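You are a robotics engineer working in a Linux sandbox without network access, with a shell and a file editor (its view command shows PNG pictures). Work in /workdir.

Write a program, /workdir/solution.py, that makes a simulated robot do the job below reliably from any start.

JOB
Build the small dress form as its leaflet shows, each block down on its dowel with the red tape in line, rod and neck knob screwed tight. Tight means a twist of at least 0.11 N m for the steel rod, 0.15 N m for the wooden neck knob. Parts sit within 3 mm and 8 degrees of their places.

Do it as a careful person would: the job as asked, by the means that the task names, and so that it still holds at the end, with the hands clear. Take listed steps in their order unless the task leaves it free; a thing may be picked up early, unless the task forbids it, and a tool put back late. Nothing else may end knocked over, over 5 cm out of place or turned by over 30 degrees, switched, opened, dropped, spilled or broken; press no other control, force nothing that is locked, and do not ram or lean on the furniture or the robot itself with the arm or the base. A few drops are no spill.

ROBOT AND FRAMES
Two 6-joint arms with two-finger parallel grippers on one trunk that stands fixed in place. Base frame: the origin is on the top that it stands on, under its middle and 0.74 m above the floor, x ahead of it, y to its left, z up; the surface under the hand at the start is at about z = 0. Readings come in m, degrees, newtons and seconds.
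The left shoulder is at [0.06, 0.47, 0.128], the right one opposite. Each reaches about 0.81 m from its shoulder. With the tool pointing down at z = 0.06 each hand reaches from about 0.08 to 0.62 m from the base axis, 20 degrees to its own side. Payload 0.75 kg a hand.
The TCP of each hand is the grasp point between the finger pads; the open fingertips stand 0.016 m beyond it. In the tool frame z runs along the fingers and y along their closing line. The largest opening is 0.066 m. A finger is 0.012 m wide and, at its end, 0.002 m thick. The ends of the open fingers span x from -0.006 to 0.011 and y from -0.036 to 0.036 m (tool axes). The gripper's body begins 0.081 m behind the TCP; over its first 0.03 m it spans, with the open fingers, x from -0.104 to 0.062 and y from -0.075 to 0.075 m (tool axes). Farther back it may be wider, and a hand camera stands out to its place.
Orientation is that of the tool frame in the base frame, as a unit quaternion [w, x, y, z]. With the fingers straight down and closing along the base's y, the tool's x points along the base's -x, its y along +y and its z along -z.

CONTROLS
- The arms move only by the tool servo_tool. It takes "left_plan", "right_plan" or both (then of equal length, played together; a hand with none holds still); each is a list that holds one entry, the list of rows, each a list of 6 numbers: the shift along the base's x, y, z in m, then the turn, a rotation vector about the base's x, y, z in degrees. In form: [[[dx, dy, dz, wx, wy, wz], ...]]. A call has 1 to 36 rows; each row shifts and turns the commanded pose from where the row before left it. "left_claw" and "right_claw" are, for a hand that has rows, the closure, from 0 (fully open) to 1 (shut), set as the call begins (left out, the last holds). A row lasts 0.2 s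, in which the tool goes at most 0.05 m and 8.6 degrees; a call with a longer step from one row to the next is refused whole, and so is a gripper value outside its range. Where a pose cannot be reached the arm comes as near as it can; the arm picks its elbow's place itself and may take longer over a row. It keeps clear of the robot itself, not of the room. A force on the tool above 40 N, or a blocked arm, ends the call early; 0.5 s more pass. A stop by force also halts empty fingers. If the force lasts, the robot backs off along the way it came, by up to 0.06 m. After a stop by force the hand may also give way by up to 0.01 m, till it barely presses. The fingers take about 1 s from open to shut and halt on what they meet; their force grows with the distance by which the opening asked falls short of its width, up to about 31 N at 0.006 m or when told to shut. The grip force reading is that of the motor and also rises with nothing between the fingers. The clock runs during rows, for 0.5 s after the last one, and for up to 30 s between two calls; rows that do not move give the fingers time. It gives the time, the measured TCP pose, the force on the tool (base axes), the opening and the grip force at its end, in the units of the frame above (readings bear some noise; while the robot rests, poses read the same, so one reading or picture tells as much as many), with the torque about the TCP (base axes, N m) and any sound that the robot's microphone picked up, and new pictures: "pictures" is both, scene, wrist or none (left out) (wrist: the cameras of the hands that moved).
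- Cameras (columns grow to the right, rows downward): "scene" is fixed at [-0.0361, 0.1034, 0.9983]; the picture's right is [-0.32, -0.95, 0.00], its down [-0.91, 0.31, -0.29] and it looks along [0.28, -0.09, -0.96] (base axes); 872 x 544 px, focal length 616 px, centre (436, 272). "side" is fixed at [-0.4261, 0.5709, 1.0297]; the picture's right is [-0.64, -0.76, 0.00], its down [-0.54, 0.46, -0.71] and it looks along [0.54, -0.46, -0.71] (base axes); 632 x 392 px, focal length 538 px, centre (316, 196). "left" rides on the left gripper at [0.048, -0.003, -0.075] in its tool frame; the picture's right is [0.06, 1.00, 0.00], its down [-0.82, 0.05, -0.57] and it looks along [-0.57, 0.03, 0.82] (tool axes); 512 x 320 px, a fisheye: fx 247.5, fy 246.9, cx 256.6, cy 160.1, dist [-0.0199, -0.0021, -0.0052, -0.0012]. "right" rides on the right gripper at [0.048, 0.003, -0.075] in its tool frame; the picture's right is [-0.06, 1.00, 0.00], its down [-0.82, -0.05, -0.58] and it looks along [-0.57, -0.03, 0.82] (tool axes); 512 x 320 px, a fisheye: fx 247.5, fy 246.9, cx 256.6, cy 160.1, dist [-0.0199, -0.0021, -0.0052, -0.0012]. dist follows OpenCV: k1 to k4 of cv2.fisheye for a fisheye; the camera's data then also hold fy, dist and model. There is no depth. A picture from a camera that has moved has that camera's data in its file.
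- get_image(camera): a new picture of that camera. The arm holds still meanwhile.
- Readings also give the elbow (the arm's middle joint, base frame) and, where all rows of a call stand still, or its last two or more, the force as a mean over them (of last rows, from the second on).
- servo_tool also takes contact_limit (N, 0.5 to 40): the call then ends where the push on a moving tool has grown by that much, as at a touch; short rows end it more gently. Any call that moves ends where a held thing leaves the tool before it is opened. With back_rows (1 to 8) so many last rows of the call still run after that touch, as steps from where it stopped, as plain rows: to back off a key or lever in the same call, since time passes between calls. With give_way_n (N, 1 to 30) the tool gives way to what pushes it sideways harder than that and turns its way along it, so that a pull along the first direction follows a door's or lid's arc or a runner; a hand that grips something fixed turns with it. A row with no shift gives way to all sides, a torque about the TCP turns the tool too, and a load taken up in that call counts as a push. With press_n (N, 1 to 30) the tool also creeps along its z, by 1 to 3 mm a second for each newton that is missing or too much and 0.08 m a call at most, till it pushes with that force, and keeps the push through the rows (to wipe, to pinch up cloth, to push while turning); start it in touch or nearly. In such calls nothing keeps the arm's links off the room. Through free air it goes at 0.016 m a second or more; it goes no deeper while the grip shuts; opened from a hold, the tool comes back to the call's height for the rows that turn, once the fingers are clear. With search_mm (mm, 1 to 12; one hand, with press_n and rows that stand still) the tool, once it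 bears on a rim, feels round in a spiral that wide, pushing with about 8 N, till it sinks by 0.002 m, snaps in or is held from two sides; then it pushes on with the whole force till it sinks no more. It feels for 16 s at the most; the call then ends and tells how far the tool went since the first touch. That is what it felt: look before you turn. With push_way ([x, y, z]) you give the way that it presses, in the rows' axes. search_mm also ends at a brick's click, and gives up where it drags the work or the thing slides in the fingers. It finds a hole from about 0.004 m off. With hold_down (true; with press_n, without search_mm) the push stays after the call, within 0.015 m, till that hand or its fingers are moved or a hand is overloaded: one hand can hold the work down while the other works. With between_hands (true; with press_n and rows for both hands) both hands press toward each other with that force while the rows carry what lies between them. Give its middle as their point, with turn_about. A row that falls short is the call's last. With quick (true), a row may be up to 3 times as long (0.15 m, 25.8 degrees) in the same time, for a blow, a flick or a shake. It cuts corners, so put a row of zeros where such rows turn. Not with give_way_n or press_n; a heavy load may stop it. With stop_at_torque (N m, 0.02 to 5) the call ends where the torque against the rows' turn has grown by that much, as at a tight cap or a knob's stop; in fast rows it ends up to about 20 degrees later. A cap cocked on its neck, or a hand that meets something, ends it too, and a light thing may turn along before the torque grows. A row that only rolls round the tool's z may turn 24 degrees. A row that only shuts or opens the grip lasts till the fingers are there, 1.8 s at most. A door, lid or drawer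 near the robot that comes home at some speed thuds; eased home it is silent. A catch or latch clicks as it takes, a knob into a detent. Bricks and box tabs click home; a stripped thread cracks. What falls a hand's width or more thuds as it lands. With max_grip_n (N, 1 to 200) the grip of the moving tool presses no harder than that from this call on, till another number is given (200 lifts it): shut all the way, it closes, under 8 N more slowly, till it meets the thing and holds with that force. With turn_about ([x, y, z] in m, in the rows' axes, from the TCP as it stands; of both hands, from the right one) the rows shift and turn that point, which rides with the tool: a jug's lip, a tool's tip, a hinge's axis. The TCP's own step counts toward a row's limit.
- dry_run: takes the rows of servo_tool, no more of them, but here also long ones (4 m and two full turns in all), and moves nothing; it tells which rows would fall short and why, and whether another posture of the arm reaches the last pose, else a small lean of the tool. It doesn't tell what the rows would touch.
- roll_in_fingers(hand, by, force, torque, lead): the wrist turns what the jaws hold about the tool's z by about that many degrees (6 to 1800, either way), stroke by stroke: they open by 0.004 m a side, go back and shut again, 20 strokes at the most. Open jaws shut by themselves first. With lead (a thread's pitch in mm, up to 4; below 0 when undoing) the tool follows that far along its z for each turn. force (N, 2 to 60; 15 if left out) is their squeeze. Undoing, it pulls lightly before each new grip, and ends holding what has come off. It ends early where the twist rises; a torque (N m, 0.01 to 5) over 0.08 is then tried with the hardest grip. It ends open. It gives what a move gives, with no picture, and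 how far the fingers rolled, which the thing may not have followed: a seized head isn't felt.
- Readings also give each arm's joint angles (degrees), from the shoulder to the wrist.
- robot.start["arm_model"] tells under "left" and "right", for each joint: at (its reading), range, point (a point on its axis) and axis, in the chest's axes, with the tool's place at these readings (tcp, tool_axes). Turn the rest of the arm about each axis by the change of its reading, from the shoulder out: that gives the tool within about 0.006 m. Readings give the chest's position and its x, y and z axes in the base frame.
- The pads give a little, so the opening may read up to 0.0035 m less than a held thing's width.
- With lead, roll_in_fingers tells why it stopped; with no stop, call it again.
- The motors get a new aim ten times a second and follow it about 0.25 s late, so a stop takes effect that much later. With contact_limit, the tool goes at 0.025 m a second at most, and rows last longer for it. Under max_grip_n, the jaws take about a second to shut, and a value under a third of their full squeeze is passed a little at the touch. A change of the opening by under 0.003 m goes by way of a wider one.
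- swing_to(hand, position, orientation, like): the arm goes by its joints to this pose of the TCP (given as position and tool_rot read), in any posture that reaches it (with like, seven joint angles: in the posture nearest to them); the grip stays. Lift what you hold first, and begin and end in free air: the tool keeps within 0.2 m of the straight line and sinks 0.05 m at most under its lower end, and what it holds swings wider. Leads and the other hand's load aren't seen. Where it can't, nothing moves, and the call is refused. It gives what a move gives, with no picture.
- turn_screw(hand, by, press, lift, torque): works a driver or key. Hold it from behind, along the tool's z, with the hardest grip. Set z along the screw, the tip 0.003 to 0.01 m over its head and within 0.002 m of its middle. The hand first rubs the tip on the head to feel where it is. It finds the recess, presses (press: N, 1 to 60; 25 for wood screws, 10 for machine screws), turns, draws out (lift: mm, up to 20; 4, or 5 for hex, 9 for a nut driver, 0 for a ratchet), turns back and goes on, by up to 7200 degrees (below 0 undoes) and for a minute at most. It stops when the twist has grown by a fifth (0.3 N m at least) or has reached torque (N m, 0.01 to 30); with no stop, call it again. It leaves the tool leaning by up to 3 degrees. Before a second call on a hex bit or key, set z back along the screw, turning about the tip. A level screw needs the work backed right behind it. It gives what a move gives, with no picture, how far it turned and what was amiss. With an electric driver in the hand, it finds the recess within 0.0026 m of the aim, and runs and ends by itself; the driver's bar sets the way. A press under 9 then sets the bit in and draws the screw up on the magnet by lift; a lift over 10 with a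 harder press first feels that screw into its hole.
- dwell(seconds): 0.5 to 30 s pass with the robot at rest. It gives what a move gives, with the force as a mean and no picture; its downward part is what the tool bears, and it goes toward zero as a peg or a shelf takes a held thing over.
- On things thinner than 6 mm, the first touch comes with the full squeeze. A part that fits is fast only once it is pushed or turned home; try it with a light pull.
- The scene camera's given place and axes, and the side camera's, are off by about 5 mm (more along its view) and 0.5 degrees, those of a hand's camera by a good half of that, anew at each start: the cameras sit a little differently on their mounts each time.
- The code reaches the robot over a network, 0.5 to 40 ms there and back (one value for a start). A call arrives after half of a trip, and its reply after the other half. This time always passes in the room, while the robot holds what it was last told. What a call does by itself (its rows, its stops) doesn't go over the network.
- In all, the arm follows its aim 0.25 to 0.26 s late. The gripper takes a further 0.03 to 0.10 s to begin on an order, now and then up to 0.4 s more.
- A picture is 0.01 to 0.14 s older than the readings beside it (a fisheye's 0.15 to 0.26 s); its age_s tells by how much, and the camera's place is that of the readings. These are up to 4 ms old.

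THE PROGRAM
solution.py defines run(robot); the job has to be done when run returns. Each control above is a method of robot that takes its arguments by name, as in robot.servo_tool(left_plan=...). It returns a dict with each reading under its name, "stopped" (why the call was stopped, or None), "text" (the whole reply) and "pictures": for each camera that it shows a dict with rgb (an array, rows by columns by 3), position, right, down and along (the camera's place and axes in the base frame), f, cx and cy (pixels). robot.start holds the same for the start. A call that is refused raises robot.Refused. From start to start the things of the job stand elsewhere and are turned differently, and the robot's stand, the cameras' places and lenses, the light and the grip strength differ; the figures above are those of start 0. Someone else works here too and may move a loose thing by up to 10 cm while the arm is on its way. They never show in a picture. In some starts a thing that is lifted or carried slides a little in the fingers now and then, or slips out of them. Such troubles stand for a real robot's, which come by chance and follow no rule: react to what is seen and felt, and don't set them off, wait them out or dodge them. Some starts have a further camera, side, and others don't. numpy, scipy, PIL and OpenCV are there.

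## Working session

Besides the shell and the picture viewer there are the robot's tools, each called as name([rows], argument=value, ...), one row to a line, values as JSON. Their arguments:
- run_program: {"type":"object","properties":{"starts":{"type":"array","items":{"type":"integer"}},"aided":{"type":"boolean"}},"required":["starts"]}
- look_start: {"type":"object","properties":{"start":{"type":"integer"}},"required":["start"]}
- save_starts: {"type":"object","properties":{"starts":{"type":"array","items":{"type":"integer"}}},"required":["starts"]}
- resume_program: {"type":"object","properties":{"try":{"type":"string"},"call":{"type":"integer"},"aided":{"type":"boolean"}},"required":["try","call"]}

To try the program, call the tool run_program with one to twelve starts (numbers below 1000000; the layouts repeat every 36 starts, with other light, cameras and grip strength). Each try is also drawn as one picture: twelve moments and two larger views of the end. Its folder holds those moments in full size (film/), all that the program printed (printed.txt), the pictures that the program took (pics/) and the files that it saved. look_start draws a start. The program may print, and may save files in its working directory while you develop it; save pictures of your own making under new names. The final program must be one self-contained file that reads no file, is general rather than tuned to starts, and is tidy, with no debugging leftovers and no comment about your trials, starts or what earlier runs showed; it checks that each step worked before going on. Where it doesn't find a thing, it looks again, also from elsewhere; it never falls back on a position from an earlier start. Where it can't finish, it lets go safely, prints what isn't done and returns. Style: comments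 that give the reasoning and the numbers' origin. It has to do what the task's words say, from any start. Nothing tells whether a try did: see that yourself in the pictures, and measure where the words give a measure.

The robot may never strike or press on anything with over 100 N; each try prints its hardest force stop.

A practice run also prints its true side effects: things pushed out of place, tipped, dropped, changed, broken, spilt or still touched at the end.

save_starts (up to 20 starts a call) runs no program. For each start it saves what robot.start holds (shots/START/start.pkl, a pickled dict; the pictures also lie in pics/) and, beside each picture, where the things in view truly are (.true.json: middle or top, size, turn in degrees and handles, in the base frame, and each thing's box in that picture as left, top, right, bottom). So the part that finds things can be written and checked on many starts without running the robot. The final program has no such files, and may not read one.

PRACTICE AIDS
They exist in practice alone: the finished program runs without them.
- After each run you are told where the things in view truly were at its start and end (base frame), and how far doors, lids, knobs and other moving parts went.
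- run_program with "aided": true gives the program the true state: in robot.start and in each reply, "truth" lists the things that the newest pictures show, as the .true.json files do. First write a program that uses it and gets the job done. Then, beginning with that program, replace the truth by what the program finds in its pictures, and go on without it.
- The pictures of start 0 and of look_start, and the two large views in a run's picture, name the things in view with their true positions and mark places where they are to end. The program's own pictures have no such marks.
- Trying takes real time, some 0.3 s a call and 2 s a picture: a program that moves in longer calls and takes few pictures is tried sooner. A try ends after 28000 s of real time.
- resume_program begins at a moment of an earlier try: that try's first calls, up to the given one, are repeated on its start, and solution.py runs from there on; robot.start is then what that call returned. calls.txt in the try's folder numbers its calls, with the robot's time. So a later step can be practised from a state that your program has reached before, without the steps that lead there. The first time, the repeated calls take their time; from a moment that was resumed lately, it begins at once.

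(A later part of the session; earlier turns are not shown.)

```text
truly, at the end (base frame, m): dress form foot middle [0.193, -0.084, 0.017], turned -80.0 degrees; turned wooden riser middle [0.192, -0.083, 0.063], turned 81.0 degrees; hip block middle [0.191, -0.083, 0.102], turned 54.0 degrees; high hip block middle [0.191, -0.083, 0.137], turned 53.0 degrees; waist block middle [0.193, -0.085, 0.17], turned 53.0 degrees; bust block middle [0.195, -0.086, 0.21], turned 52.0 degrees; shoulder block middle [0.193, -0.084, 0.248], turned 53.0 degrees; neck piece middle [0.193, -0.084, 0.276], turned -109.0 degrees; steel rod middle [0.193, -0.084, 0.159], turned -113.0 degrees; wooden neck knob middle [0.193, -0.084, 0.299], turned -37.0 degrees; folded blue t-shirt middle [0.555, -0.316, 0.63], turned -91.0 degrees; folded yellow t-shirt middle [0.545, -0.32, 0.651], turned -89.0 degrees; purple shorts middle [0.415, 0.634, 0.022], its own corners (two of the hem, then the upper outer ends) [[0.392, 0.578, 0.002], [0.397, 0.687, 0.001], [0.42, 0.681, 0.015], [0.442, 0.673, 0.001]], the middle of its top edge [0.399, 0.72, 0.024], 29% lying open; orange t-shirt middle [0.593, -0.344, 0.029], its own corners (two of the hem, then the upper outer ends) [[0.573, -0.392, 0.002], [0.579, -0.326, 0.001], [0.573, -0.258, 0.001], [0.631, -0.409, 0.001]], the middle of its top edge [0.608, -0.289, 0.022], 20% lying open; green t-shirt middle [0.583, 0.354, 0.029], its own corners (two of the hem, then the upper outer ends) [[0.603, 0.402, 0.002], [0.597, 0.336, 0.001], [0.603, 0.268, 0.001], [0.545, 0.419, 0.001]], the middle of its top edge [0.568, 0.299, 0.022], 20% lying open; block board middle [0.34, 0.251, 0.006], turned -90.0 degrees
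The rod is tightened with 0.24 N m.
hip block, attempt 1: the hip block is not where it was expected
The neck knob is tightened with 0.26 N m.
The dress form is built.

start 3027: the program ran to its end; ended at 1394 s after 819 calls; force stops 0; side effects: none; picture: runs/038_start3027/film.png
truly, at the start (base frame, m): dress form foot middle [0.254, 0.004, 0.017], turned 164.0 degrees; turned wooden riser middle [0.158, -0.114, 0.016], turned -77.0 degrees; hip block middle [0.302, 0.164, 0.035], turned 12.0 degrees; high hip block middle [0.206, 0.308, 0.032], turned -178.0 degrees; waist block middle [0.095, 0.271, 0.029], turned -5.0 degrees; bust block middle [0.322, 0.319, 0.039], turned -94.0 degrees; shoulder block middle [0.152, 0.179, 0.031], turned 176.0 degrees; neck piece middle [0.083, -0.278, 0.009], turned 140.0 degrees; steel rod middle [0.31, -0.265, 0.149], turned 90.0 degrees; wooden neck knob middle [0.119, -0.185, 0.015], turned -133.0 degrees; dress form leaflet middle [0.478, 0.016, 0.133], turned -92.0 degrees; block board middle [0.239, 0.256, 0.006], turned -90.0 degrees; stem board middle [0.24, -0.215, 0.012], turned -90.0 degrees; green t-shirt middle [0.483, 0.354, 0.029], its own corners (two of the hem, then the upper outer ends) [[0.503, 0.402, 0.002], [0.497, 0.336, 0.001], [0.503, 0.268, 0.001], [0.445, 0.419, 0.001]], the middle of its top edge [0.468, 0.299, 0.022], 20% lying open; folded brown shorts middle [0.432, 0.331, 0.627], turned -91.0 degrees; orange t-shirt middle [0.493, -0.344, 0.029], its own corners (two of the hem, then the upper outer ends) [[0.473, -0.392, 0.002], [0.479, -0.326, 0.001], [0.473, -0.258, 0.001], [0.531, -0.409, 0.001]], the middle of its top edge [0.508, -0.289, 0.022], 20%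 lying open
truly, at the end (base frame, m): dress form foot middle [0.229, -0.06, 0.017], turned 173.0 degrees; turned wooden riser middle [0.229, -0.059, 0.063], turned 21.0 degrees; hip block middle [0.228, -0.059, 0.102], turned 59.0 degrees; high hip block middle [0.228, -0.06, 0.137], turned 59.0 degrees; waist block middle [0.229, -0.06, 0.17], turned 58.0 degrees; bust block middle [0.232, -0.062, 0.21], turned 58.0 degrees; shoulder block middle [0.23, -0.061, 0.248], turned 59.0 degrees; neck piece middle [0.229, -0.06, 0.276], turned -73.0 degrees; steel rod middle [0.229, -0.06, 0.159], turned 10.0 degrees; wooden neck knob middle [0.229, -0.06, 0.299], turned 49.0 degrees; folded brown shorts middle [0.432, 0.331, 0.627], turned -91.0 degrees; green t-shirt middle [0.483, 0.354, 0.029], its own corners (two of the hem, then the upper outer ends) [[0.503, 0.402, 0.002], [0.497, 0.336, 0.001], [0.503, 0.268, 0.001], [0.445, 0.419, 0.001]], the middle of its top edge [0.468, 0.299, 0.022], 20% lying open; orange t-shirt middle [0.493, -0.344, 0.029], its own corners (two of the hem, then the upper outer ends) [[0.473, -0.392, 0.002], [0.479, -0.326, 0.001], [0.473, -0.258, 0.001], [0.531, -0.409, 0.001]], the middle of its top edge [0.508, -0.289, 0.022], 20% lying open; purple shorts middle [0.315, 0.634, 0.022], its own corners (two of the hem, then the upper outer ends) [[0.292, 0.578, 0.002], [0.297, 0.687, 0.001], [0.32, 0.681, 0.015], [0.342, 0.673, 0.001]], the middle of its top edge [0.299, 0.72, 0.024], 29% lying open
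The rod is tightened with 0.21 N m.
The neck knob is tightened with 0.27 N m.
The dress form is built.

start 3029: the program ran to its end; ended at 1557 s after 905 calls; force stops 0; side effects: none; picture: runs/038_start3029/film.png
truly, at the start (base frame, m): dress form foot middle [0.201, -0.017, 0.017], turned -56.0 degrees; turned wooden riser middle [0.162, -0.21, 0.028], turned -84.0 degrees; hip block middle [0.276, 0.195, 0.035], turned -84.0 degrees; high hip block middle [0.189, 0.317, 0.032], turned -98.0 degrees; waist block middle [0.097, 0.255, 0.034], turned -91.0 degrees; bust block middle [0.273, 0.317, 0.039], turned -94.0 degrees; shoulder block middle [0.189, 0.193, 0.031], turned -87.0 degrees; neck piece middle [0.074, -0.223, 0.009], turned -64.0 degrees; steel rod middle [0.26, -0.265, 0.149], turned 90.0 degrees; wooden neck knob middle [0.216, -0.219, 0.027], turned 39.0 degrees; dress form leaflet middle [0.425, 0.005, 0.133], turned -90.0 degrees; block board middle [0.19, 0.255, 0.006], turned -90.0 degrees; stem board middle [0.19, -0.215, 0.012], turned -90.0 degrees; green t-shirt middle [0.433, 0.354, 0.029], its own corners (two of the hem, then the upper outer ends) [[0.453, 0.402, 0.002], [0.447, 0.336, 0.001], [0.453, 0.268, 0.001], [0.395, 0.419, 0.001]], the middle of its top edge [0.418, 0.299, 0.022], 20% lying open; orange t-shirt middle [0.443, -0.344, 0.029], its own corners (two of the hem, then the upper outer ends) [[0.423, -0.392, 0.002], [0.429, -0.326, 0.001], [0.423, -0.258, 0.001], [0.481, -0.409, 0.001]], the middle of its top edge [0.458, -0.289, 0.022], 20% lying open
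truly, at the end (base frame, m): dress form foot middle [0.193, -0.061, 0.017], turned -62.0 degrees; turned wooden riser middle [0.192, -0.061, 0.063], turned 5.0 degrees; hip block middle [0.191, -0.061, 0.102], turned 61.0 degrees; high hip block middle [0.192, -0.06, 0.137], turned 61.0 degrees; waist block middle [0.193, -0.062, 0.17], turned 61.0 degrees; bust block middle [0.195, -0.063, 0.21], turned 60.0 degrees; shoulder block middle [0.194, -0.062, 0.248], turned 61.0 degrees; neck piece middle [0.192, -0.061, 0.276], turned 45.0 degrees; steel rod middle [0.193, -0.061, 0.159], turned 178.0 degrees; wooden neck knob middle [0.193, -0.061, 0.299], turned 43.0 degrees; green t-shirt middle [0.433, 0.354, 0.029], its own corners (two of the hem, then the upper outer ends) [[0.453, 0.402, 0.002], [0.447, 0.336, 0.001], [0.453, 0.268, 0.001], [0.395, 0.419, 0.001]], the middle of its top edge [0.418, 0.299, 0.022], 20% lying open; orange t-shirt middle [0.443, -0.344, 0.029], its own corners (two of the hem, then the upper outer ends) [[0.423, -0.392, 0.002], [0.429, -0.326, 0.001], [0.423, -0.258, 0.001], [0.481, -0.409, 0.001]], the middle of its top edge [0.458, -0.289, 0.022], 20% lying open; purple shorts middle [0.265, 0.634, 0.022], its own corners (two of the hem, then the upper outer ends) [[0.242, 0.578, 0.002], [0.247, 0.687, 0.001], [0.27, 0.681, 0.015], [0.292, 0.673, 0.001]], the middle of its top edge [0.249, 0.72, 0.024], 29% lying open
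The rod is tightened with 0.28 N m.
shoulder block, attempt 1: the left arm stopped: stopped in row 4 (left hand): the held thing left the tool; the commanded pose is now the measured one
The neck knob is tightened with 0.28 N m.
The dress form is built.

start 3030: the program ran to its end; ended at 1415 s after 853 calls; force stops 0; side effects: none; picture: runs/038_start3030/film.png
truly, at the start (base frame, m): dress form foot middle [0.14, -0.029, 0.017], turned 11.0 degrees; turned wooden riser middle [0.16, -0.326, 0.016], turned 140.0 degrees; hip block middle [0.109, 0.146, 0.035], turned 83.0 degrees; high hip block middle [0.154, 0.329, 0.032], turned -15.0 degrees; waist block middle [0.011, 0.175, 0.022], turned 178.0 degrees; bust block middle [0.261, 0.308, 0.039], turned -170.0 degrees; shoulder block middle [0.228, 0.114, 0.026], turned 22.0 degrees; neck piece middle [0.101, -0.163, 0.021], turned -126.0 degrees; steel rod middle [0.259, -0.259, 0.149], turned 89.0 degrees; wooden neck knob middle [0.034, -0.095, 0.015], turned 91.0 degrees; dress form leaflet middle [0.428, 0.011, 0.133], turned -89.0 degrees; green t-shirt middle [0.432, 0.354, 0.029], its own corners (two of the hem, then the upper outer ends) [[0.452, 0.402, 0.002], [0.447, 0.336, 0.001], [0.453, 0.268, 0.001], [0.395, 0.419, 0.001]], the middle of its top edge [0.418, 0.299, 0.022], 20% lying open; block board middle [0.19, 0.255, 0.006], turned -90.0 degrees; stem board middle [0.19, -0.208, 0.012], turned -91.0 degrees; orange t-shirt middle [0.443, -0.343, 0.029], its own corners (two of the hem, then the upper outer ends) [[0.424, -0.391, 0.002], [0.429, -0.326, 0.001], [0.423, -0.258, 0.001], [0.481, -0.409, 0.001]], the middle of its top edge [0.458, -0.289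, 0.022], 20% lying open; thread stand base middle [0.325, 0.005, 0.638], turned -90.0 degrees
truly, at the end (base frame, m): dress form foot middle [0.154, -0.058, 0.017], turned 5.0 degrees; turned wooden riser middle [0.154, -0.058, 0.063], turned 133.0 degrees; hip block middle [0.152, -0.058, 0.102], turned 52.0 degrees; high hip block middle [0.153, -0.058, 0.137], turned 52.0 degrees; waist block middle [0.154, -0.059, 0.17], turned 52.0 degrees; bust block middle [0.156, -0.06, 0.21], turned 51.0 degrees; shoulder block middle [0.155, -0.059, 0.248], turned 52.0 degrees; neck piece middle [0.154, -0.058, 0.276], turned -59.0 degrees; steel rod middle [0.154, -0.058, 0.159], turned -67.0 degrees; wooden neck knob middle [0.154, -0.058, 0.299], turned -146.0 degrees; green t-shirt middle [0.432, 0.354, 0.029], its own corners (two of the hem, then the upper outer ends) [[0.452, 0.402, 0.002], [0.447, 0.336, 0.001], [0.453, 0.268, 0.001], [0.395, 0.419, 0.001]], the middle of its top edge [0.418, 0.299, 0.022], 20% lying open; orange t-shirt middle [0.443, -0.343, 0.029], its own corners (two of the hem, then the upper outer ends) [[0.424, -0.391, 0.002], [0.429, -0.326, 0.001], [0.423, -0.258, 0.001], [0.481, -0.409, 0.001]], the middle of its top edge [0.458, -0.289, 0.022], 20% lying open; purple shorts middle [0.264, 0.634, 0.022], its own corners (two of the hem, then the upper outer ends) [[0.241, 0.578, 0.002], [0.247, 0.687, 0.001], [0.27, 0.681, 0.015], [0.292, 0.674, 0.001]], the middle of its top edge [0.249, 0.72, 0.024], 29% lying open
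The rod is tightened with 0.29 N m.
The neck knob is tightened with 0.23 N m.
The dress form is built.

start 3036: the program ran to its end; ended at 1632 s after 968 calls; force stops 0; side effects: none; picture: runs/038_start3036/film.png
truly, at the start (base frame, m): dress form foot middle [0.249, -0.033, 0.017], turned -91.0 degrees; turned wooden riser middle [0.283, 0.107, 0.016], turned -19.0 degrees; hip block middle [0.326, 0.195, 0.035], turned -84.0 degrees; high hip block middle [0.191, 0.329, 0.032], turned -98.0 degrees; waist block middle [0.086, 0.228, 0.028], turned -7.0 degrees; bust block middle [0.323, 0.317, 0.039], turned -94.0 degrees; shoulder block middle [0.213, 0.2, 0.031], turned 38.0 degrees; neck piece middle [0.117, -0.142, 0.009], turned 31.0 degrees; steel rod middle [0.325, -0.251, 0.149], turned 88.0 degrees; wooden neck knob middle [0.225, -0.328, 0.015], turned -29.0 degrees; dress form leaflet middle [0.475, 0.005, 0.133], turned -90.0 degrees; green t-shirt middle [0.483, 0.354, 0.029], its own corners (two of the hem, then the upper outer ends) [[0.503, 0.402, 0.002], [0.497, 0.336, 0.001], [0.503, 0.268, 0.001], [0.445, 0.419, 0.001]], the middle of its top edge [0.468, 0.299, 0.022], 20% lying open; block board middle [0.24, 0.255, 0.006], turned -90.0 degrees; stem board middle [0.257, -0.199, 0.012], turned -92.0 degrees; orange t-shirt middle [0.493, -0.344, 0.029], its own corners (two of the hem, then the upper outer ends) [[0.473, -0.392, 0.002], [0.479, -0.326, 0.001], [0.473, -0.258, 0.001], [0.531, -0.409, 0.001]], the middle of its top edge [0.508, -0.289, 0.022], 20% lying open; folded brown shorts middle [0.432, 0.331, 0.627], turned -91.0 degrees
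truly, at the end (base frame, m): dress form foot middle [0.168, 0.066, 0.017], turned -91.0 degrees; turned wooden riser middle [0.167, 0.067, 0.063], turned 11.0 degrees; hip block middle [0.166, 0.067, 0.102], turned 56.0 degrees; high hip block middle [0.166, 0.067, 0.137], turned 54.0 degrees; waist block middle [0.168, 0.066, 0.17], turned 54.0 degrees; bust block middle [0.17, 0.064, 0.21], turned 54.0 degrees; shoulder block middle [0.168, 0.065, 0.248], turned 54.0 degrees; neck piece middle [0.168, 0.067, 0.276], turned 121.0 degrees; steel rod middle [0.168, 0.066, 0.159], turned 122.0 degrees; wooden neck knob middle [0.168, 0.066, 0.299], turned -17.0 degrees; folded brown shorts middle [0.432, 0.331, 0.627], turned -91.0 degrees; folded teal shorts middle [0.435, 0.328, 0.643], turned -89.0 degrees; green t-shirt middle [0.483, 0.354, 0.029], its own corners (two of the hem, then the upper outer ends) [[0.503, 0.402, 0.002], [0.497, 0.336, 0.001], [0.503, 0.268, 0.001], [0.445, 0.419, 0.001]], the middle of its top edge [0.468, 0.299, 0.022], 20% lying open; orange t-shirt middle [0.493, -0.344, 0.029], its own corners (two of the hem, then the upper outer ends) [[0.473, -0.392, 0.002], [0.479, -0.326, 0.001], [0.473, -0.258, 0.001], [0.531, -0.409, 0.001]], the middle of its top edge [0.508, -0.289, 0.022], 20% lying open; purple shorts middle [0.315, 0.634, 0.022], its own corners (two of the hem, then the upper outer ends) [[0.292, 0.578, 0.002], [0.297, 0.687, 0.001], [0.32, 0.681, 0.015], [0.342, 0.673, 0.001]], the middle of its top edge [0.299, 0.72, 0.024], 29% lying open; block board middle [0.24, 0.255, 0.006], turned -90.0 degrees
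The rod is tightened with 0.26 N m.
hip block, attempt 1: something is in the way of the left hand
high hip block, attempt 1: the left arm stopped: stopped in row 12 (left hand): the held thing left the tool; the commanded pose is now the measured one
The neck knob is tightened with 0.27 N m.
The dress form is built.

start 3041: the program ran to its end; ended at 2340 s after 1314 calls; force stops 0; side effects: none; picture: runs/038_start3041/film.png
truly, at the start (base frame, m): dress form foot middle [0.292, -0.12, 0.017], turned 93.0 degrees; turned wooden riser middle [0.385, -0.421, 0.016], turned -134.0 degrees; hip block middle [0.376, 0.095, 0.035], turned -84.0 degrees; high hip block middle [0.224, 0.251, 0.032], turned -41.0 degrees; waist block middle [0.133, -0.222, 0.022], turned 103.0 degrees; bust block middle [0.358, 0.212, 0.039], turned 150.0 degrees; shoulder block middle [0.255, 0.003, 0.019], turned 4.0 degrees; neck piece middle [0.198, -0.318, 0.021], turned -115.0 degrees; steel rod middle [0.36, -0.365, 0.149], turned 90.0 degrees; wooden neck knob middle [0.297, -0.33, 0.027], turned -87.0 degrees; purple shorts middle [0.364, 0.534, 0.022], its own corners (two of the hem, then the upper outer ends) [[0.341, 0.478, 0.002], [0.347, 0.587, 0.001], [0.37, 0.581, 0.015], [0.392, 0.574, 0.001]], the middle of its top edge [0.349, 0.62, 0.024], 29% lying open; stem board middle [0.29, -0.315, 0.012], turned -90.0 degrees; orange t-shirt middle [0.544, -0.443, 0.029], its own corners (two of the hem, then the upper outer ends) [[0.524, -0.491, 0.002], [0.529, -0.426, 0.001], [0.523, -0.358, 0.001], [0.581, -0.509, 0.001]], the middle of its top edge [0.558, -0.389, 0.022], 20% lying open; red tape gun middle [0.49, 0.562, 0.649], turned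 -90.0 degrees; green t-shirt middle [0.533, 0.254, 0.029], its own corners (two of the hem, then the upper outer ends) [[0.552, 0.302, 0.002], [0.547, 0.236, 0.001], [0.553, 0.168, 0.001], [0.495, 0.319, 0.001]], the middle of its top edge [0.518, 0.199, 0.022], 20% lying open; folded brown shorts middle [0.482, 0.231, 0.627], turned -91.0 degrees
truly, at the end (base frame, m): dress form foot middle [0.292, -0.121, 0.017], turned 92.0 degrees; turned wooden riser middle [0.293, -0.121, 0.063], turned 164.0 degrees; hip block middle [0.291, -0.121, 0.102], turned 91.0 degrees; high hip block middle [0.291, -0.12, 0.137], turned 90.0 degrees; waist block middle [0.293, -0.121, 0.17], turned 90.0 degrees; bust block middle [0.296, -0.121, 0.21], turned 90.0 degrees; shoulder block middle [0.294, -0.12, 0.248], turned 91.0 degrees; neck piece middle [0.293, -0.121, 0.276], turned -60.0 degrees; steel rod middle [0.292, -0.121, 0.159], turned -76.0 degrees; wooden neck knob middle [0.292, -0.121, 0.299], turned -36.0 degrees; red tape gun middle [0.49, 0.562, 0.649], turned -90.0 degrees; purple shorts middle [0.364, 0.534, 0.022], its own corners (two of the hem, then the upper outer ends) [[0.341, 0.478, 0.002], [0.347, 0.587, 0.001], [0.37, 0.581, 0.015], [0.392, 0.574, 0.001]], the middle of its top edge [0.349, 0.62, 0.024], 29% lying open; orange t-shirt middle [0.544, -0.443, 0.029], its own corners (two of the hem, then the upper outer ends) [[0.524, -0.491, 0.002], [0.529, -0.426, 0.001], [0.523, -0.358, 0.001], [0.581, -0.509, 0.001]], the middle of its top edge [0.558, -0.389, 0.022], 20% lying open; folded brown shorts middle [0.482, 0.231, 0.627], turned -91.0 degrees; folded teal shorts middle [0.485, 0.229, 0.643], turned -89.0 degrees; stem board middle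 [0.29, -0.315, 0.012], turned -90.0 degrees
The rod is tightened with 0.20 N m.
bust block, attempt 1: something is in the way of the left hand
shoulder block, attempt 1: the left arm stopped: stopped in row 4 (left hand): the held thing left the tool; the commanded pose is now the measured one
shoulder block, attempt 2: the right arm stopped: stopped in row 4 (right hand): the held thing left the tool; the commanded pose is now the measured one
shoulder block, attempt 3: the fingers are 34 mm apart instead of 40 mm
shoulder block, attempt 4: the right arm stopped: stopped in row 4 (right hand): the held thing left the tool; the commanded pose is now the measured one
shoulder block, attempt 5: the left arm stopped: stopped in row 4 (left hand): the held thing left the tool; the commanded pose is now the measured one
shoulder block, attempt 6: the left arm stopped: stopped in row 4 (left hand): the held thing left the tool; the commanded pose is now the measured one
The neck knob is tightened with 0.27 N m.
The dress form is built.

start 3044: the program ran to its end; ended at 1543 s after 919 calls; force stops 0; side effects: none; picture: runs/038_start3044/film.png
truly, at the start (base frame, m): dress form foot middle [0.285, 0.05, 0.017], turned 26.0 degrees; turned wooden riser middle [0.258, -0.145, 0.028], turned -76.0 degrees; hip block middle [0.376, 0.245, 0.035], turned -84.0 degrees; high hip block middle [0.207, 0.346, 0.032], turned -73.0 degrees; waist block middle [0.205, 0.245, 0.034], turned -78.0 degrees; bust block middle [0.385, 0.394, 0.039], turned 73.0 degrees; shoulder block middle [0.289, 0.243, 0.031], turned -87.0 degrees; neck piece middle [0.159, -0.078, 0.009], turned 48.0 degrees; steel rod middle [0.36, -0.215, 0.149], turned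 90.0 degrees; wooden neck knob middle [0.137, -0.179, 0.015], turned 176.0 degrees; block board middle [0.29, 0.305, 0.006], turned -90.0 degrees; green t-shirt middle [0.533, 0.404, 0.029], its own corners (two of the hem, then the upper outer ends) [[0.553, 0.452, 0.002], [0.547, 0.386, 0.001], [0.553, 0.318, 0.001], [0.495, 0.469, 0.001]], the middle of its top edge [0.518, 0.349, 0.022], 20% lying open; orange t-shirt middle [0.543, -0.294, 0.029], its own corners (two of the hem, then the upper outer ends) [[0.523, -0.342, 0.002], [0.529, -0.276, 0.001], [0.523, -0.208, 0.001], [0.581, -0.359, 0.001]], the middle of its top edge [0.558, -0.239, 0.022], 20% lying open; stem board middle [0.29, -0.165, 0.012], turned -90.0 degrees; dress form leaflet middle [0.527, 0.036, 0.133], turned -89.0 degrees; purple shorts middle [0.365, 0.684, 0.022], its own corners (two of the hem, then the upper outer ends) [[0.342, 0.628, 0.002], [0.347, 0.737, 0.001], [0.37, 0.731, 0.015], [0.392, 0.723, 0.001]], the middle of its top edge [0.349, 0.77, 0.024], 29% lying open
truly, at the end (base frame, m): dress form foot middle [0.257, 0.109, 0.017], turned 20.0 degrees; turned wooden riser middle [0.258, 0.109, 0.063], turned -30.0 degrees; hip block middle [0.259, 0.108, 0.102], turned -112.0 degrees; high hip block middle [0.258, 0.108, 0.137], turned -112.0 degrees; waist block middle [0.257, 0.108, 0.17], turned -112.0 degrees; bust block middle [0.254, 0.11, 0.21], turned -112.0 degrees; shoulder block middle [0.257, 0.109, 0.248], turned -113.0 degrees; neck piece middle [0.257, 0.109, 0.276], turned 100.0 degrees; steel rod middle [0.257, 0.109, 0.159], turned 89.0 degrees; wooden neck knob middle [0.257, 0.109, 0.299], turned 109.0 degrees; folded brown shorts middle [0.482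, 0.381, 0.627], turned -91.0 degrees; folded teal shorts middle [0.485, 0.378, 0.643], turned -89.0 degrees; folded blue t-shirt middle [0.505, -0.266, 0.63], turned -91.0 degrees; green t-shirt middle [0.533, 0.404, 0.029], its own corners (two of the hem, then the upper outer ends) [[0.553, 0.452, 0.002], [0.547, 0.386, 0.001], [0.553, 0.318, 0.001], [0.495, 0.469, 0.001]], the middle of its top edge [0.518, 0.349, 0.022], 20% lying open; folded yellow t-shirt middle [0.495, -0.27, 0.651], turned -89.0 degrees; orange t-shirt middle [0.543, -0.294, 0.029], its own corners (two of the hem, then the upper outer ends) [[0.523, -0.342, 0.002], [0.529, -0.276, 0.001], [0.523, -0.208, 0.001], [0.581, -0.359, 0.001]], the middle of its top edge [0.558, -0.239, 0.022], 20% lying open
rod, attempt 1: the rod has slid too far in the fingers
The rod is tightened with 0.21 N m.
The neck knob is tightened with 0.29 N m.
The dress form is built.

start 3052: the program ran to its end; ended at 1985 s after 1133 calls; force stops 0; side effects: none; picture: runs/038_start3052/film.png
truly, at the start (base frame, m): dress form foot middle [0.28, 0.001, 0.017], turned 66.0 degrees; turned wooden riser middle [0.2, -0.325, 0.016], turned 118.0 degrees; hip block middle [0.326, 0.208, 0.035], turned -85.0 degrees; high hip block middle [0.24, 0.331, 0.032], turned -99.0 degrees; waist block middle [0.131, 0.285, 0.034], turned -153.0 degrees; bust block middle [0.324, 0.33, 0.039], turned -95.0 degrees; shoulder block middle [0.238, 0.207, 0.031], turned -88.0 degrees; neck piece middle [0.161, -0.108, 0.014], turned -174.0 degrees; steel rod middle [0.31, -0.265, 0.149], turned 90.0 degrees; wooden neck knob middle [0.28, -0.12, 0.02], turned 78.0 degrees; dress form leaflet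 middle [0.475, 0.005, 0.133], turned -90.0 degrees; block board middle [0.24, 0.269, 0.006], turned -91.0 degrees; stem board middle [0.24, -0.215, 0.012], turned -90.0 degrees; green t-shirt middle [0.483, 0.354, 0.029], its own corners (two of the hem, then the upper outer ends) [[0.503, 0.402, 0.002], [0.497, 0.336, 0.001], [0.503, 0.268, 0.001], [0.445, 0.419, 0.001]], the middle of its top edge [0.468, 0.299, 0.022], 20% lying open; thread stand base middle [0.375, 0.005, 0.638], turned -90.0 degrees; folded brown shorts middle [0.432, 0.331, 0.627], turned -91.0 degrees
truly, at the end (base frame, m): dress form foot middle [0.199, 0.075, 0.017], turned 78.0 degrees; hip block middle [0.2, 0.077, 0.102], turned -49.0 degrees; high hip block middle [0.2, 0.076, 0.137], turned -49.0 degrees; waist block middle [0.199, 0.076, 0.17], turned -49.0 degrees; bust block middle [0.197, 0.073, 0.21], turned -50.0 degrees; shoulder block middle [0.198, 0.075, 0.248], turned -48.0 degrees; neck piece middle [0.199, 0.076, 0.276], turned -42.0 degrees; steel rod middle [0.199, 0.075, 0.159], turned -160.0 degrees; wooden neck knob middle [0.199, 0.075, 0.299], turned -174.0 degrees; folded brown shorts middle [0.432, 0.331, 0.627], turned -91.0 degrees; folded teal shorts middle [0.435, 0.328, 0.643], turned -89.0 degrees; folded blue t-shirt middle [0.455, -0.316, 0.63], turned -91.0 degrees; folded yellow t-shirt middle [0.445, -0.32, 0.651], turned -89.0 degrees; green t-shirt middle [0.483, 0.354, 0.029], its own corners (two of the hem, then the upper outer ends) [[0.503, 0.402, 0.002], [0.497, 0.336, 0.001], [0.503, 0.268, 0.001], [0.445, 0.419, 0.001]], the middle of its top edge [0.468, 0.299, 0.022], 20% lying open; orange t-shirt middle [0.493, -0.344, 0.029], its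 own corners (two of the hem, then the upper outer ends) [[0.473, -0.392, 0.002], [0.479, -0.326, 0.001], [0.473, -0.258, 0.001], [0.531, -0.409, 0.001]], the middle of its top edge [0.508, -0.289, 0.022], 20% lying open; purple shorts middle [0.315, 0.634, 0.022], its own corners (two of the hem, then the upper outer ends) [[0.292, 0.578, 0.002], [0.297, 0.687, 0.001], [0.32, 0.681, 0.015], [0.342, 0.673, 0.001]], the middle of its top edge [0.299, 0.72, 0.024], 29% lying open
rod, attempt 1: something is in the way of the right hand
rod, attempt 2: something is in the way of the left hand
The rod is tightened with 0.21 N m.
bust block, attempt 1: the bust block does not sit in the fingers as it should
The neck knob is tightened with 0.23 N m.
The dress form is built.

start 3053: the program ran to its end; ended at 1873 s after 1055 calls; force stops 0; side effects: none; picture: runs/038_start3053/film.png
truly, at the start (base frame, m): dress form foot middle [0.268, -0.083, 0.017], turned 6.0 degrees; turned wooden riser middle [0.379, -0.067, 0.016], turned 108.0 degrees; hip block middle [0.376, 0.145, 0.035], turned -84.0 degrees; high hip block middle [0.262, 0.319, 0.032], turned -13.0 degrees; waist block middle [0.179, 0.189, 0.034], turned 0.0 degrees; bust block middle [0.373, 0.304, 0.039], turned 78.0 degrees; shoulder block middle [0.292, 0.106, 0.031], turned 78.0 degrees; neck piece middle [0.212, -0.189, 0.021], turned -20.0 degrees; steel rod middle [0.367, -0.303, 0.149], turned 93.0 degrees; wooden neck knob middle [0.15, -0.348, 0.011], turned 107.0 degrees; stem board middle [0.295, -0.257, 0.012], turned -87.0 degrees; block board middle [0.29, 0.205, 0.006], turned -90.0 degrees; dress form leaflet middle [0.531, -0.037, 0.133], turned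 -90.0 degrees; green t-shirt middle [0.533, 0.304, 0.029], its own corners (two of the hem, then the upper outer ends) [[0.552, 0.352, 0.002], [0.547, 0.286, 0.001], [0.553, 0.218, 0.001], [0.495, 0.369, 0.001]], the middle of its top edge [0.518, 0.249, 0.022], 20% lying open; orange t-shirt middle [0.544, -0.393, 0.029], its own corners (two of the hem, then the upper outer ends) [[0.524, -0.441, 0.002], [0.529, -0.376, 0.001], [0.523, -0.308, 0.001], [0.581, -0.459, 0.001]], the middle of its top edge [0.558, -0.339, 0.022], 20% lying open
truly, at the end (base frame, m): dress form foot middle [0.247, -0.102, 0.017], turned 11.0 degrees; turned wooden riser middle [0.247, -0.102, 0.063], turned 29.0 degrees; hip block middle [0.249, -0.101, 0.102], turned -46.0 degrees; high hip block middle [0.249, -0.101, 0.137], turned -47.0 degrees; waist block middle [0.248, -0.102, 0.17], turned -47.0 degrees; bust block middle [0.246, -0.104, 0.21], turned -46.0 degrees; shoulder block middle [0.247, -0.103, 0.248], turned -47.0 degrees; neck piece middle [0.248, -0.102, 0.276], turned -81.0 degrees; steel rod middle [0.247, -0.102, 0.159], turned -54.0 degrees; wooden neck knob middle [0.247, -0.102, 0.299], turned -69.0 degrees; orange t-shirt middle [0.544, -0.393, 0.029], its own corners (two of the hem, then the upper outer ends) [[0.524, -0.441, 0.002], [0.529, -0.376, 0.001], [0.523, -0.308, 0.001], [0.581, -0.459, 0.001]], the middle of its top edge [0.558, -0.339, 0.022], 20% lying open; purple shorts middle [0.364, 0.584, 0.022], its own corners (two of the hem, then the upper outer ends) [[0.341, 0.528, 0.002], [0.347, 0.637, 0.001], [0.37, 0.631, 0.015], [0.392, 0.624, 0.001]], the middle of its top edge [0.349, 0.67, 0.024], 29% lying open; green t-shirt middle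 [0.533, 0.304, 0.029], its own corners (two of the hem, then the upper outer ends) [[0.552, 0.352, 0.002], [0.547, 0.286, 0.001], [0.553, 0.218, 0.001], [0.495, 0.369, 0.001]], the middle of its top edge [0.518, 0.249, 0.022], 20% lying open; stem board middle [0.298, -0.255, 0.012], turned -87.0 degrees
The rod is tightened with 0.25 N m.
bust block, attempt 1: the bust block is not where it was expected
neck knob, attempt 1: the right arm stopped: out of reach
neck knob, attempt 2: the right arm stopped: out of reach
neck knob, attempt 3: the right arm stopped: out of reach
The neck knob is tightened with 0.26 N m.
The dress form is built.
```

```bash
cd /workdir && cmp solution.py v/solution_037.py && echo same && grep -n "DEV\|open(\|imwrite\|pickle\|truth\|\.save(" solution.py | head -20; wc -l solution.py; python3 -m py_compile solution.py && echo compiled; ls runs | tail -15
```

```text
same
2261 solution.py
compiled
036_start2042
036_start2043
036_start2048
038_start3027
038_start3029
038_start3030
038_start3036
038_start3041
038_start3044
038_start3045
038_start3046
038_start3052
038_start3053
038_start3057
038_start3058
```

```bash
cd /workdir && grep -n -i "start [0-9]\|trial\|earlier run\|practice\|\btry\b [0-9]\|run [0-9]\|was seen\|observed\|TODO\|debug" solution.py | head -30; sed -n 1,140p solution.py
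```

```text
25:    """A step did not work; the text says what was seen or felt."""
"""Builds the small dress form: rod into the foot, riser, five blocks, neck piece, neck knob.

The motors' readings are some degrees off, while a bore has to meet the rod within 2 mm. So the
robot first calibrates its arms and cameras from its own pictures. It then finds each part by
fitting the part's outline to several pictures at once, and plans each grasp and path against a
model of what it has found. Each step is looked at afterwards and done again if it did not work.

Lengths are in m, angles in degrees. A pose is a 4 x 4 matrix; most functions take stacks of them.
"""
import contextlib
import copy
import itertools

import cv2
import numpy as np
from scipy.linalg import block_diag
from scipy.sparse import coo_matrix
from scipy.sparse.csgraph import connected_components
from scipy.spatial.transform import Rotation

X, Y, Z = 0, 1, 2


class Trouble(Exception):
    """A step did not work; the text says what was seen or felt."""


class Hopeless(Exception):
    """Trying again would not help."""


# ---------------------------------------------------------------------------------- geometry

def turn(axis, degrees):
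    angle = np.radians(degrees)
    pose = np.tile(np.eye(4), np.shape(angle) + (1, 1))
    i, j = (axis + 1) % 3, (axis + 2) % 3
    pose[..., i, i] = pose[..., j, j] = np.cos(angle)
    pose[..., j, i] = np.sin(angle)
    pose[..., i, j] = -np.sin(angle)
    return pose


def shift(x=0.0, y=0.0, z=0.0):
    by = np.stack(np.broadcast_arrays(x, y, z), -1)
    pose = np.tile(np.eye(4), by.shape[:-1] + (1, 1))
    pose[..., :3, 3] = by
    return pose


def inverse(pose):
    return np.linalg.inv(pose)


def carry(pose, points):
    """Points (n x 3) given in the pose's own axes, in the outer ones."""
    return points @ np.swapaxes(pose[..., :3, :3], -1, -2) + pose[..., None, :3, 3]


def nudge(pose, step):
    """The pose after a shift and a turn about its own origin, both in the outer axes."""
    step = np.asarray(step, float)
    out = shift(*(pose[:3, 3] + step[..., :3]).T)
    out[..., :3, :3] = Rotation.from_rotvec(step[..., 3:], degrees=True).as_matrix() @ pose[:3, :3]
    return out


def between(first, second):
    """The step that nudges the first pose onto the second."""
    spin = second[..., :3, :3] @ np.swapaxes(first[..., :3, :3], -1, -2)
    return np.concatenate([second[..., :3, 3] - first[..., :3, 3],
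                           Rotation.from_matrix(spin).as_rotvec(degrees=True)], -1)


def length(vectors):
    return np.sqrt(np.einsum('...i,...i->...', vectors, vectors))


def unit(vectors):
    return vectors / (length(vectors)[..., None] + 1e-12)


def crosser(vectors):
    """The matrices that take the cross product with these vectors from the left."""
    return np.cross(np.eye(3), vectors[..., None, :])


def yaw_of(pose):
    return np.degrees(np.arctan2(pose[..., 1, 0], pose[..., 0, 0]))


def lean_of(pose):
    return np.degrees(np.arccos(np.clip(pose[..., 2, 2], -1, 1)))


def wrapped(degrees):
    return (degrees + 180) % 360 - 180


# -------------------------------------------------------------------------------- kinematics

# Link lengths and joint ranges as robot.start["arm_model"] gives them, without its fixed third
# joint. The left arm counts its three rolling joints the other way round.
UPPER_ARM = np.array([0.05955, 0.0, 0.3])
FOREARM, WRIST_TO_TCP = 0.3, 0.19974
JOINT_AXES = (Z, Y, Y, Z, Y, Z)
JOINT_SIGNS = {'left': np.array([-1, 1, 1, -1, 1, -1]), 'right': np.ones(6)}
# A few degrees inside the ranges, and away from the straight elbow (11 degrees) and the straight
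# wrist (0), where the robot's own solver could swing into another posture.
JOINT_LOW = np.array([-170, -90, 23, -165, 14, -168])
JOINT_HIGH = np.array([170, 67, 168, 165, 122, 168])


def link_poses(shoulder, angles):
    """The poses of the six links, each with its origin on its joint's axis, and of the tool."""
    reaches = (shoulder, None, UPPER_ARM, (0, 0, FOREARM), None, None)
    pose, poses = np.eye(4), []
    for k, (axis, reach) in enumerate(zip(JOINT_AXES, reaches)):
        joint = turn(axis, angles[..., k])
        if reach is not None:
            joint[..., :3, 3] = reach
        pose = pose @ joint
        poses.append(pose)
    return poses + [pose @ shift(z=WRIST_TO_TCP)]


def joint_angles(shoulder, tool):
    """Angles that reach the tool's pose with the elbow up and the wrist bent; nan out of reach."""
    wrist = tool[..., :3, 3] - WRIST_TO_TCP * tool[..., :3, 2] - shoulder
    upper, crook = length(UPPER_ARM), np.arctan2(UPPER_ARM[X], UPPER_ARM[Z])
    cosine = (length(wrist) ** 2 - upper ** 2 - FOREARM ** 2) / (2 * upper * FOREARM)
    bend = np.arccos(np.where(np.abs(cosine) <= 1, cosine, np.nan))
    waist = np.arctan2(wrist[..., Y], wrist[..., X])
    lift = (np.arctan2(length(wrist[..., :2]), wrist[..., Z])
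            - np.arctan2(FOREARM * np.sin(bend), upper + FOREARM * cosine))
    rest = turn(Y, -np.degrees(lift + bend)) @ turn(Z, -np.degrees(waist)) @ tool
    return np.degrees(np.stack([
        waist, lift - crook, bend + crook, np.arctan2(rest[..., 1, 2], rest[..., 0, 2]),
        np.arccos(np.clip(rest[..., 2, 2], -1, 1)), np.arctan2(rest[..., 2, 1], -rest[..., 2, 0])], -1))
```

View /workdir/runs/038_start3052/film.png

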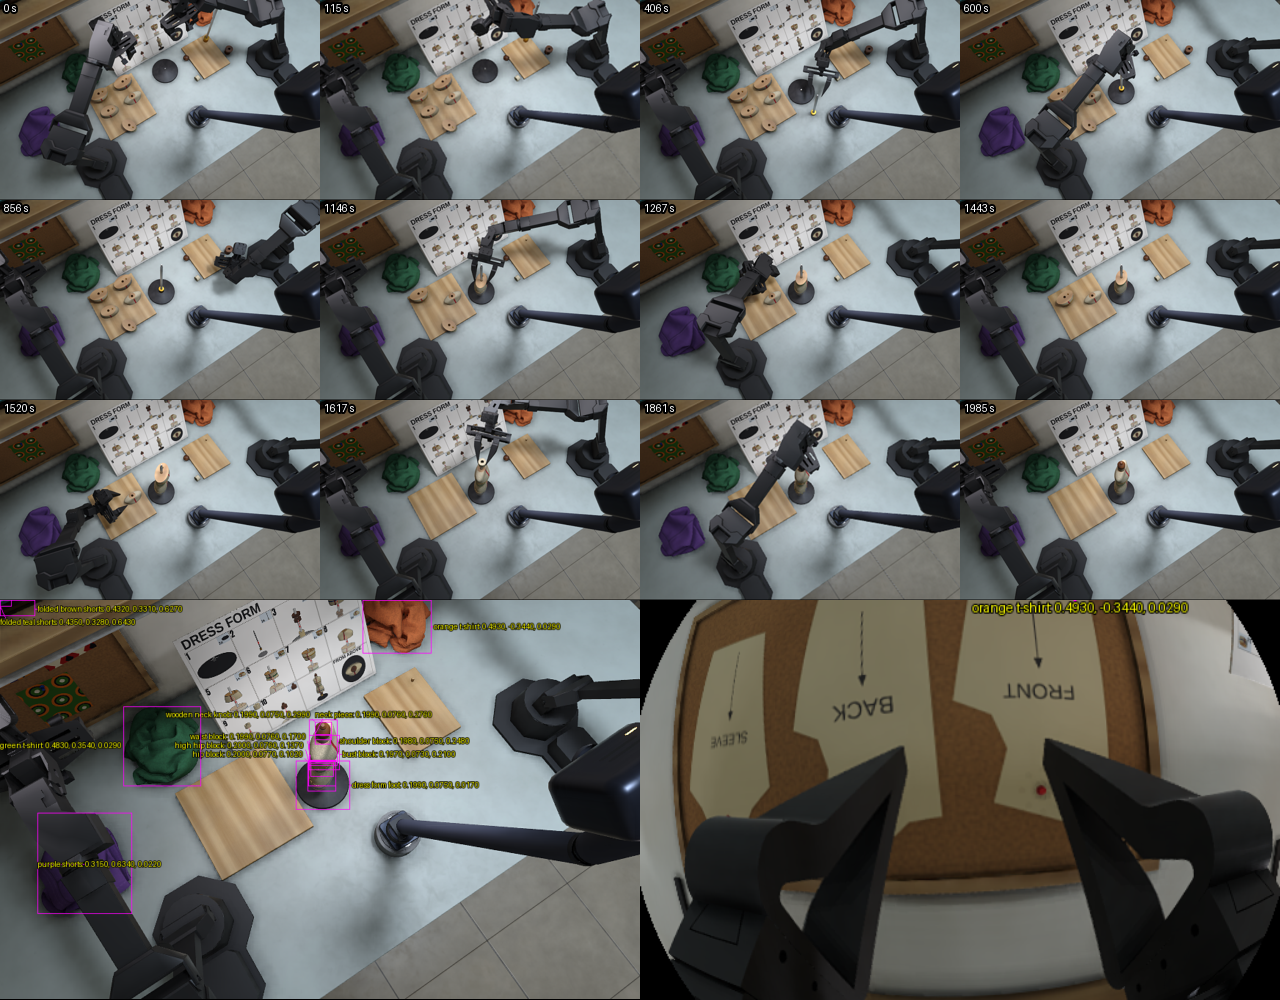

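```bash
cd /workdir && for d in runs/038_*; do echo "== $d"; cat $d/printed.txt | cut -c1-170 | tail -14; done
```

```text
== runs/038_start3027
The rod is tightened with 0.21 N m.
The neck knob is tightened with 0.27 N m.
The dress form is built.
== runs/038_start3029
The rod is tightened with 0.28 N m.
shoulder block, attempt 1: the left arm stopped: stopped in row 4 (left hand): the held thing left the tool; the commanded pose is now the measured one
The neck knob is tightened with 0.28 N m.
The dress form is built.
== runs/038_start3030
The rod is tightened with 0.29 N m.
The neck knob is tightened with 0.23 N m.
The dress form is built.
== runs/038_start3036
The rod is tightened with 0.26 N m.
hip block, attempt 1: something is in the way of the left hand
high hip block, attempt 1: the left arm stopped: stopped in row 12 (left hand): the held thing left the tool; the commanded pose is now the measured one
The neck knob is tightened with 0.27 N m.
The dress form is built.
== runs/038_start3041
The rod is tightened with 0.20 N m.
bust block, attempt 1: something is in the way of the left hand
shoulder block, attempt 1: the left arm stopped: stopped in row 4 (left hand): the held thing left the tool; the commanded pose is now the measured one
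shoulder block, attempt 2: the right arm stopped: stopped in row 4 (right hand): the held thing left the tool; the commanded pose is now the measured one
shoulder block, attempt 3: the fingers are 34 mm apart instead of 40 mm
shoulder block, attempt 4: the right arm stopped: stopped in row 4 (right hand): the held thing left the tool; the commanded pose is now the measured one
shoulder block, attempt 5: the left arm stopped: stopped in row 4 (left hand): the held thing left the tool; the commanded pose is now the measured one
shoulder block, attempt 6: the left arm stopped: stopped in row 4 (left hand): the held thing left the tool; the commanded pose is now the measured one
The neck knob is tightened with 0.27 N m.
The dress form is built.
== runs/038_start3044
rod, attempt 1: the rod has slid too far in the fingers
The rod is tightened with 0.21 N m.
The neck knob is tightened with 0.29 N m.
The dress form is built.
== runs/038_start3045
The rod is tightened with 0.22 N m.
The neck knob is tightened with 0.23 N m.
The dress form is built.
== runs/038_start3046
The rod is tightened with 0.29 N m.
hip block, attempt 1: the left arm stopped: stopped in row 12 (left hand): the held thing left the tool; the commanded pose is now the measured one
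hip block, attempt 2: the left arm stopped: stopped in row 9 (left hand): the held thing left the tool; the commanded pose is now the measured one
The neck knob is tightened with 0.29 N m.
The dress form is built.
== runs/038_start3052
rod, attempt 1: something is in the way of the right hand
rod, attempt 2: something is in the way of the left hand
The rod is tightened with 0.21 N m.
bust block, attempt 1: the bust block does not sit in the fingers as it should
The neck knob is tightened with 0.23 N m.
The dress form is built.
== runs/038_start3053
The rod is tightened with 0.25 N m.
bust block, attempt 1: the bust block is not where it was expected
neck knob, attempt 1: the right arm stopped: out of reach
neck knob, attempt 2: the right arm stopped: out of reach
neck knob, attempt 3: the right arm stopped: out of reach
The neck knob is tightened with 0.26 N m.
The dress form is built.
== runs/038_start3057
The rod is tightened with 0.23 N m.
bust block, attempt 1: the left arm stopped: stopped in row 3 (left hand): the held thing left the tool; the commanded pose is now the measured one
The neck knob is tightened with 0.24 N m.
The dress form is built.
== runs/038_start3058
The rod is tightened with 0.24 N m.
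hip block, attempt 1: the hip block is not where it was expected
The neck knob is tightened with 0.26 N m.
The dress form is built.
```

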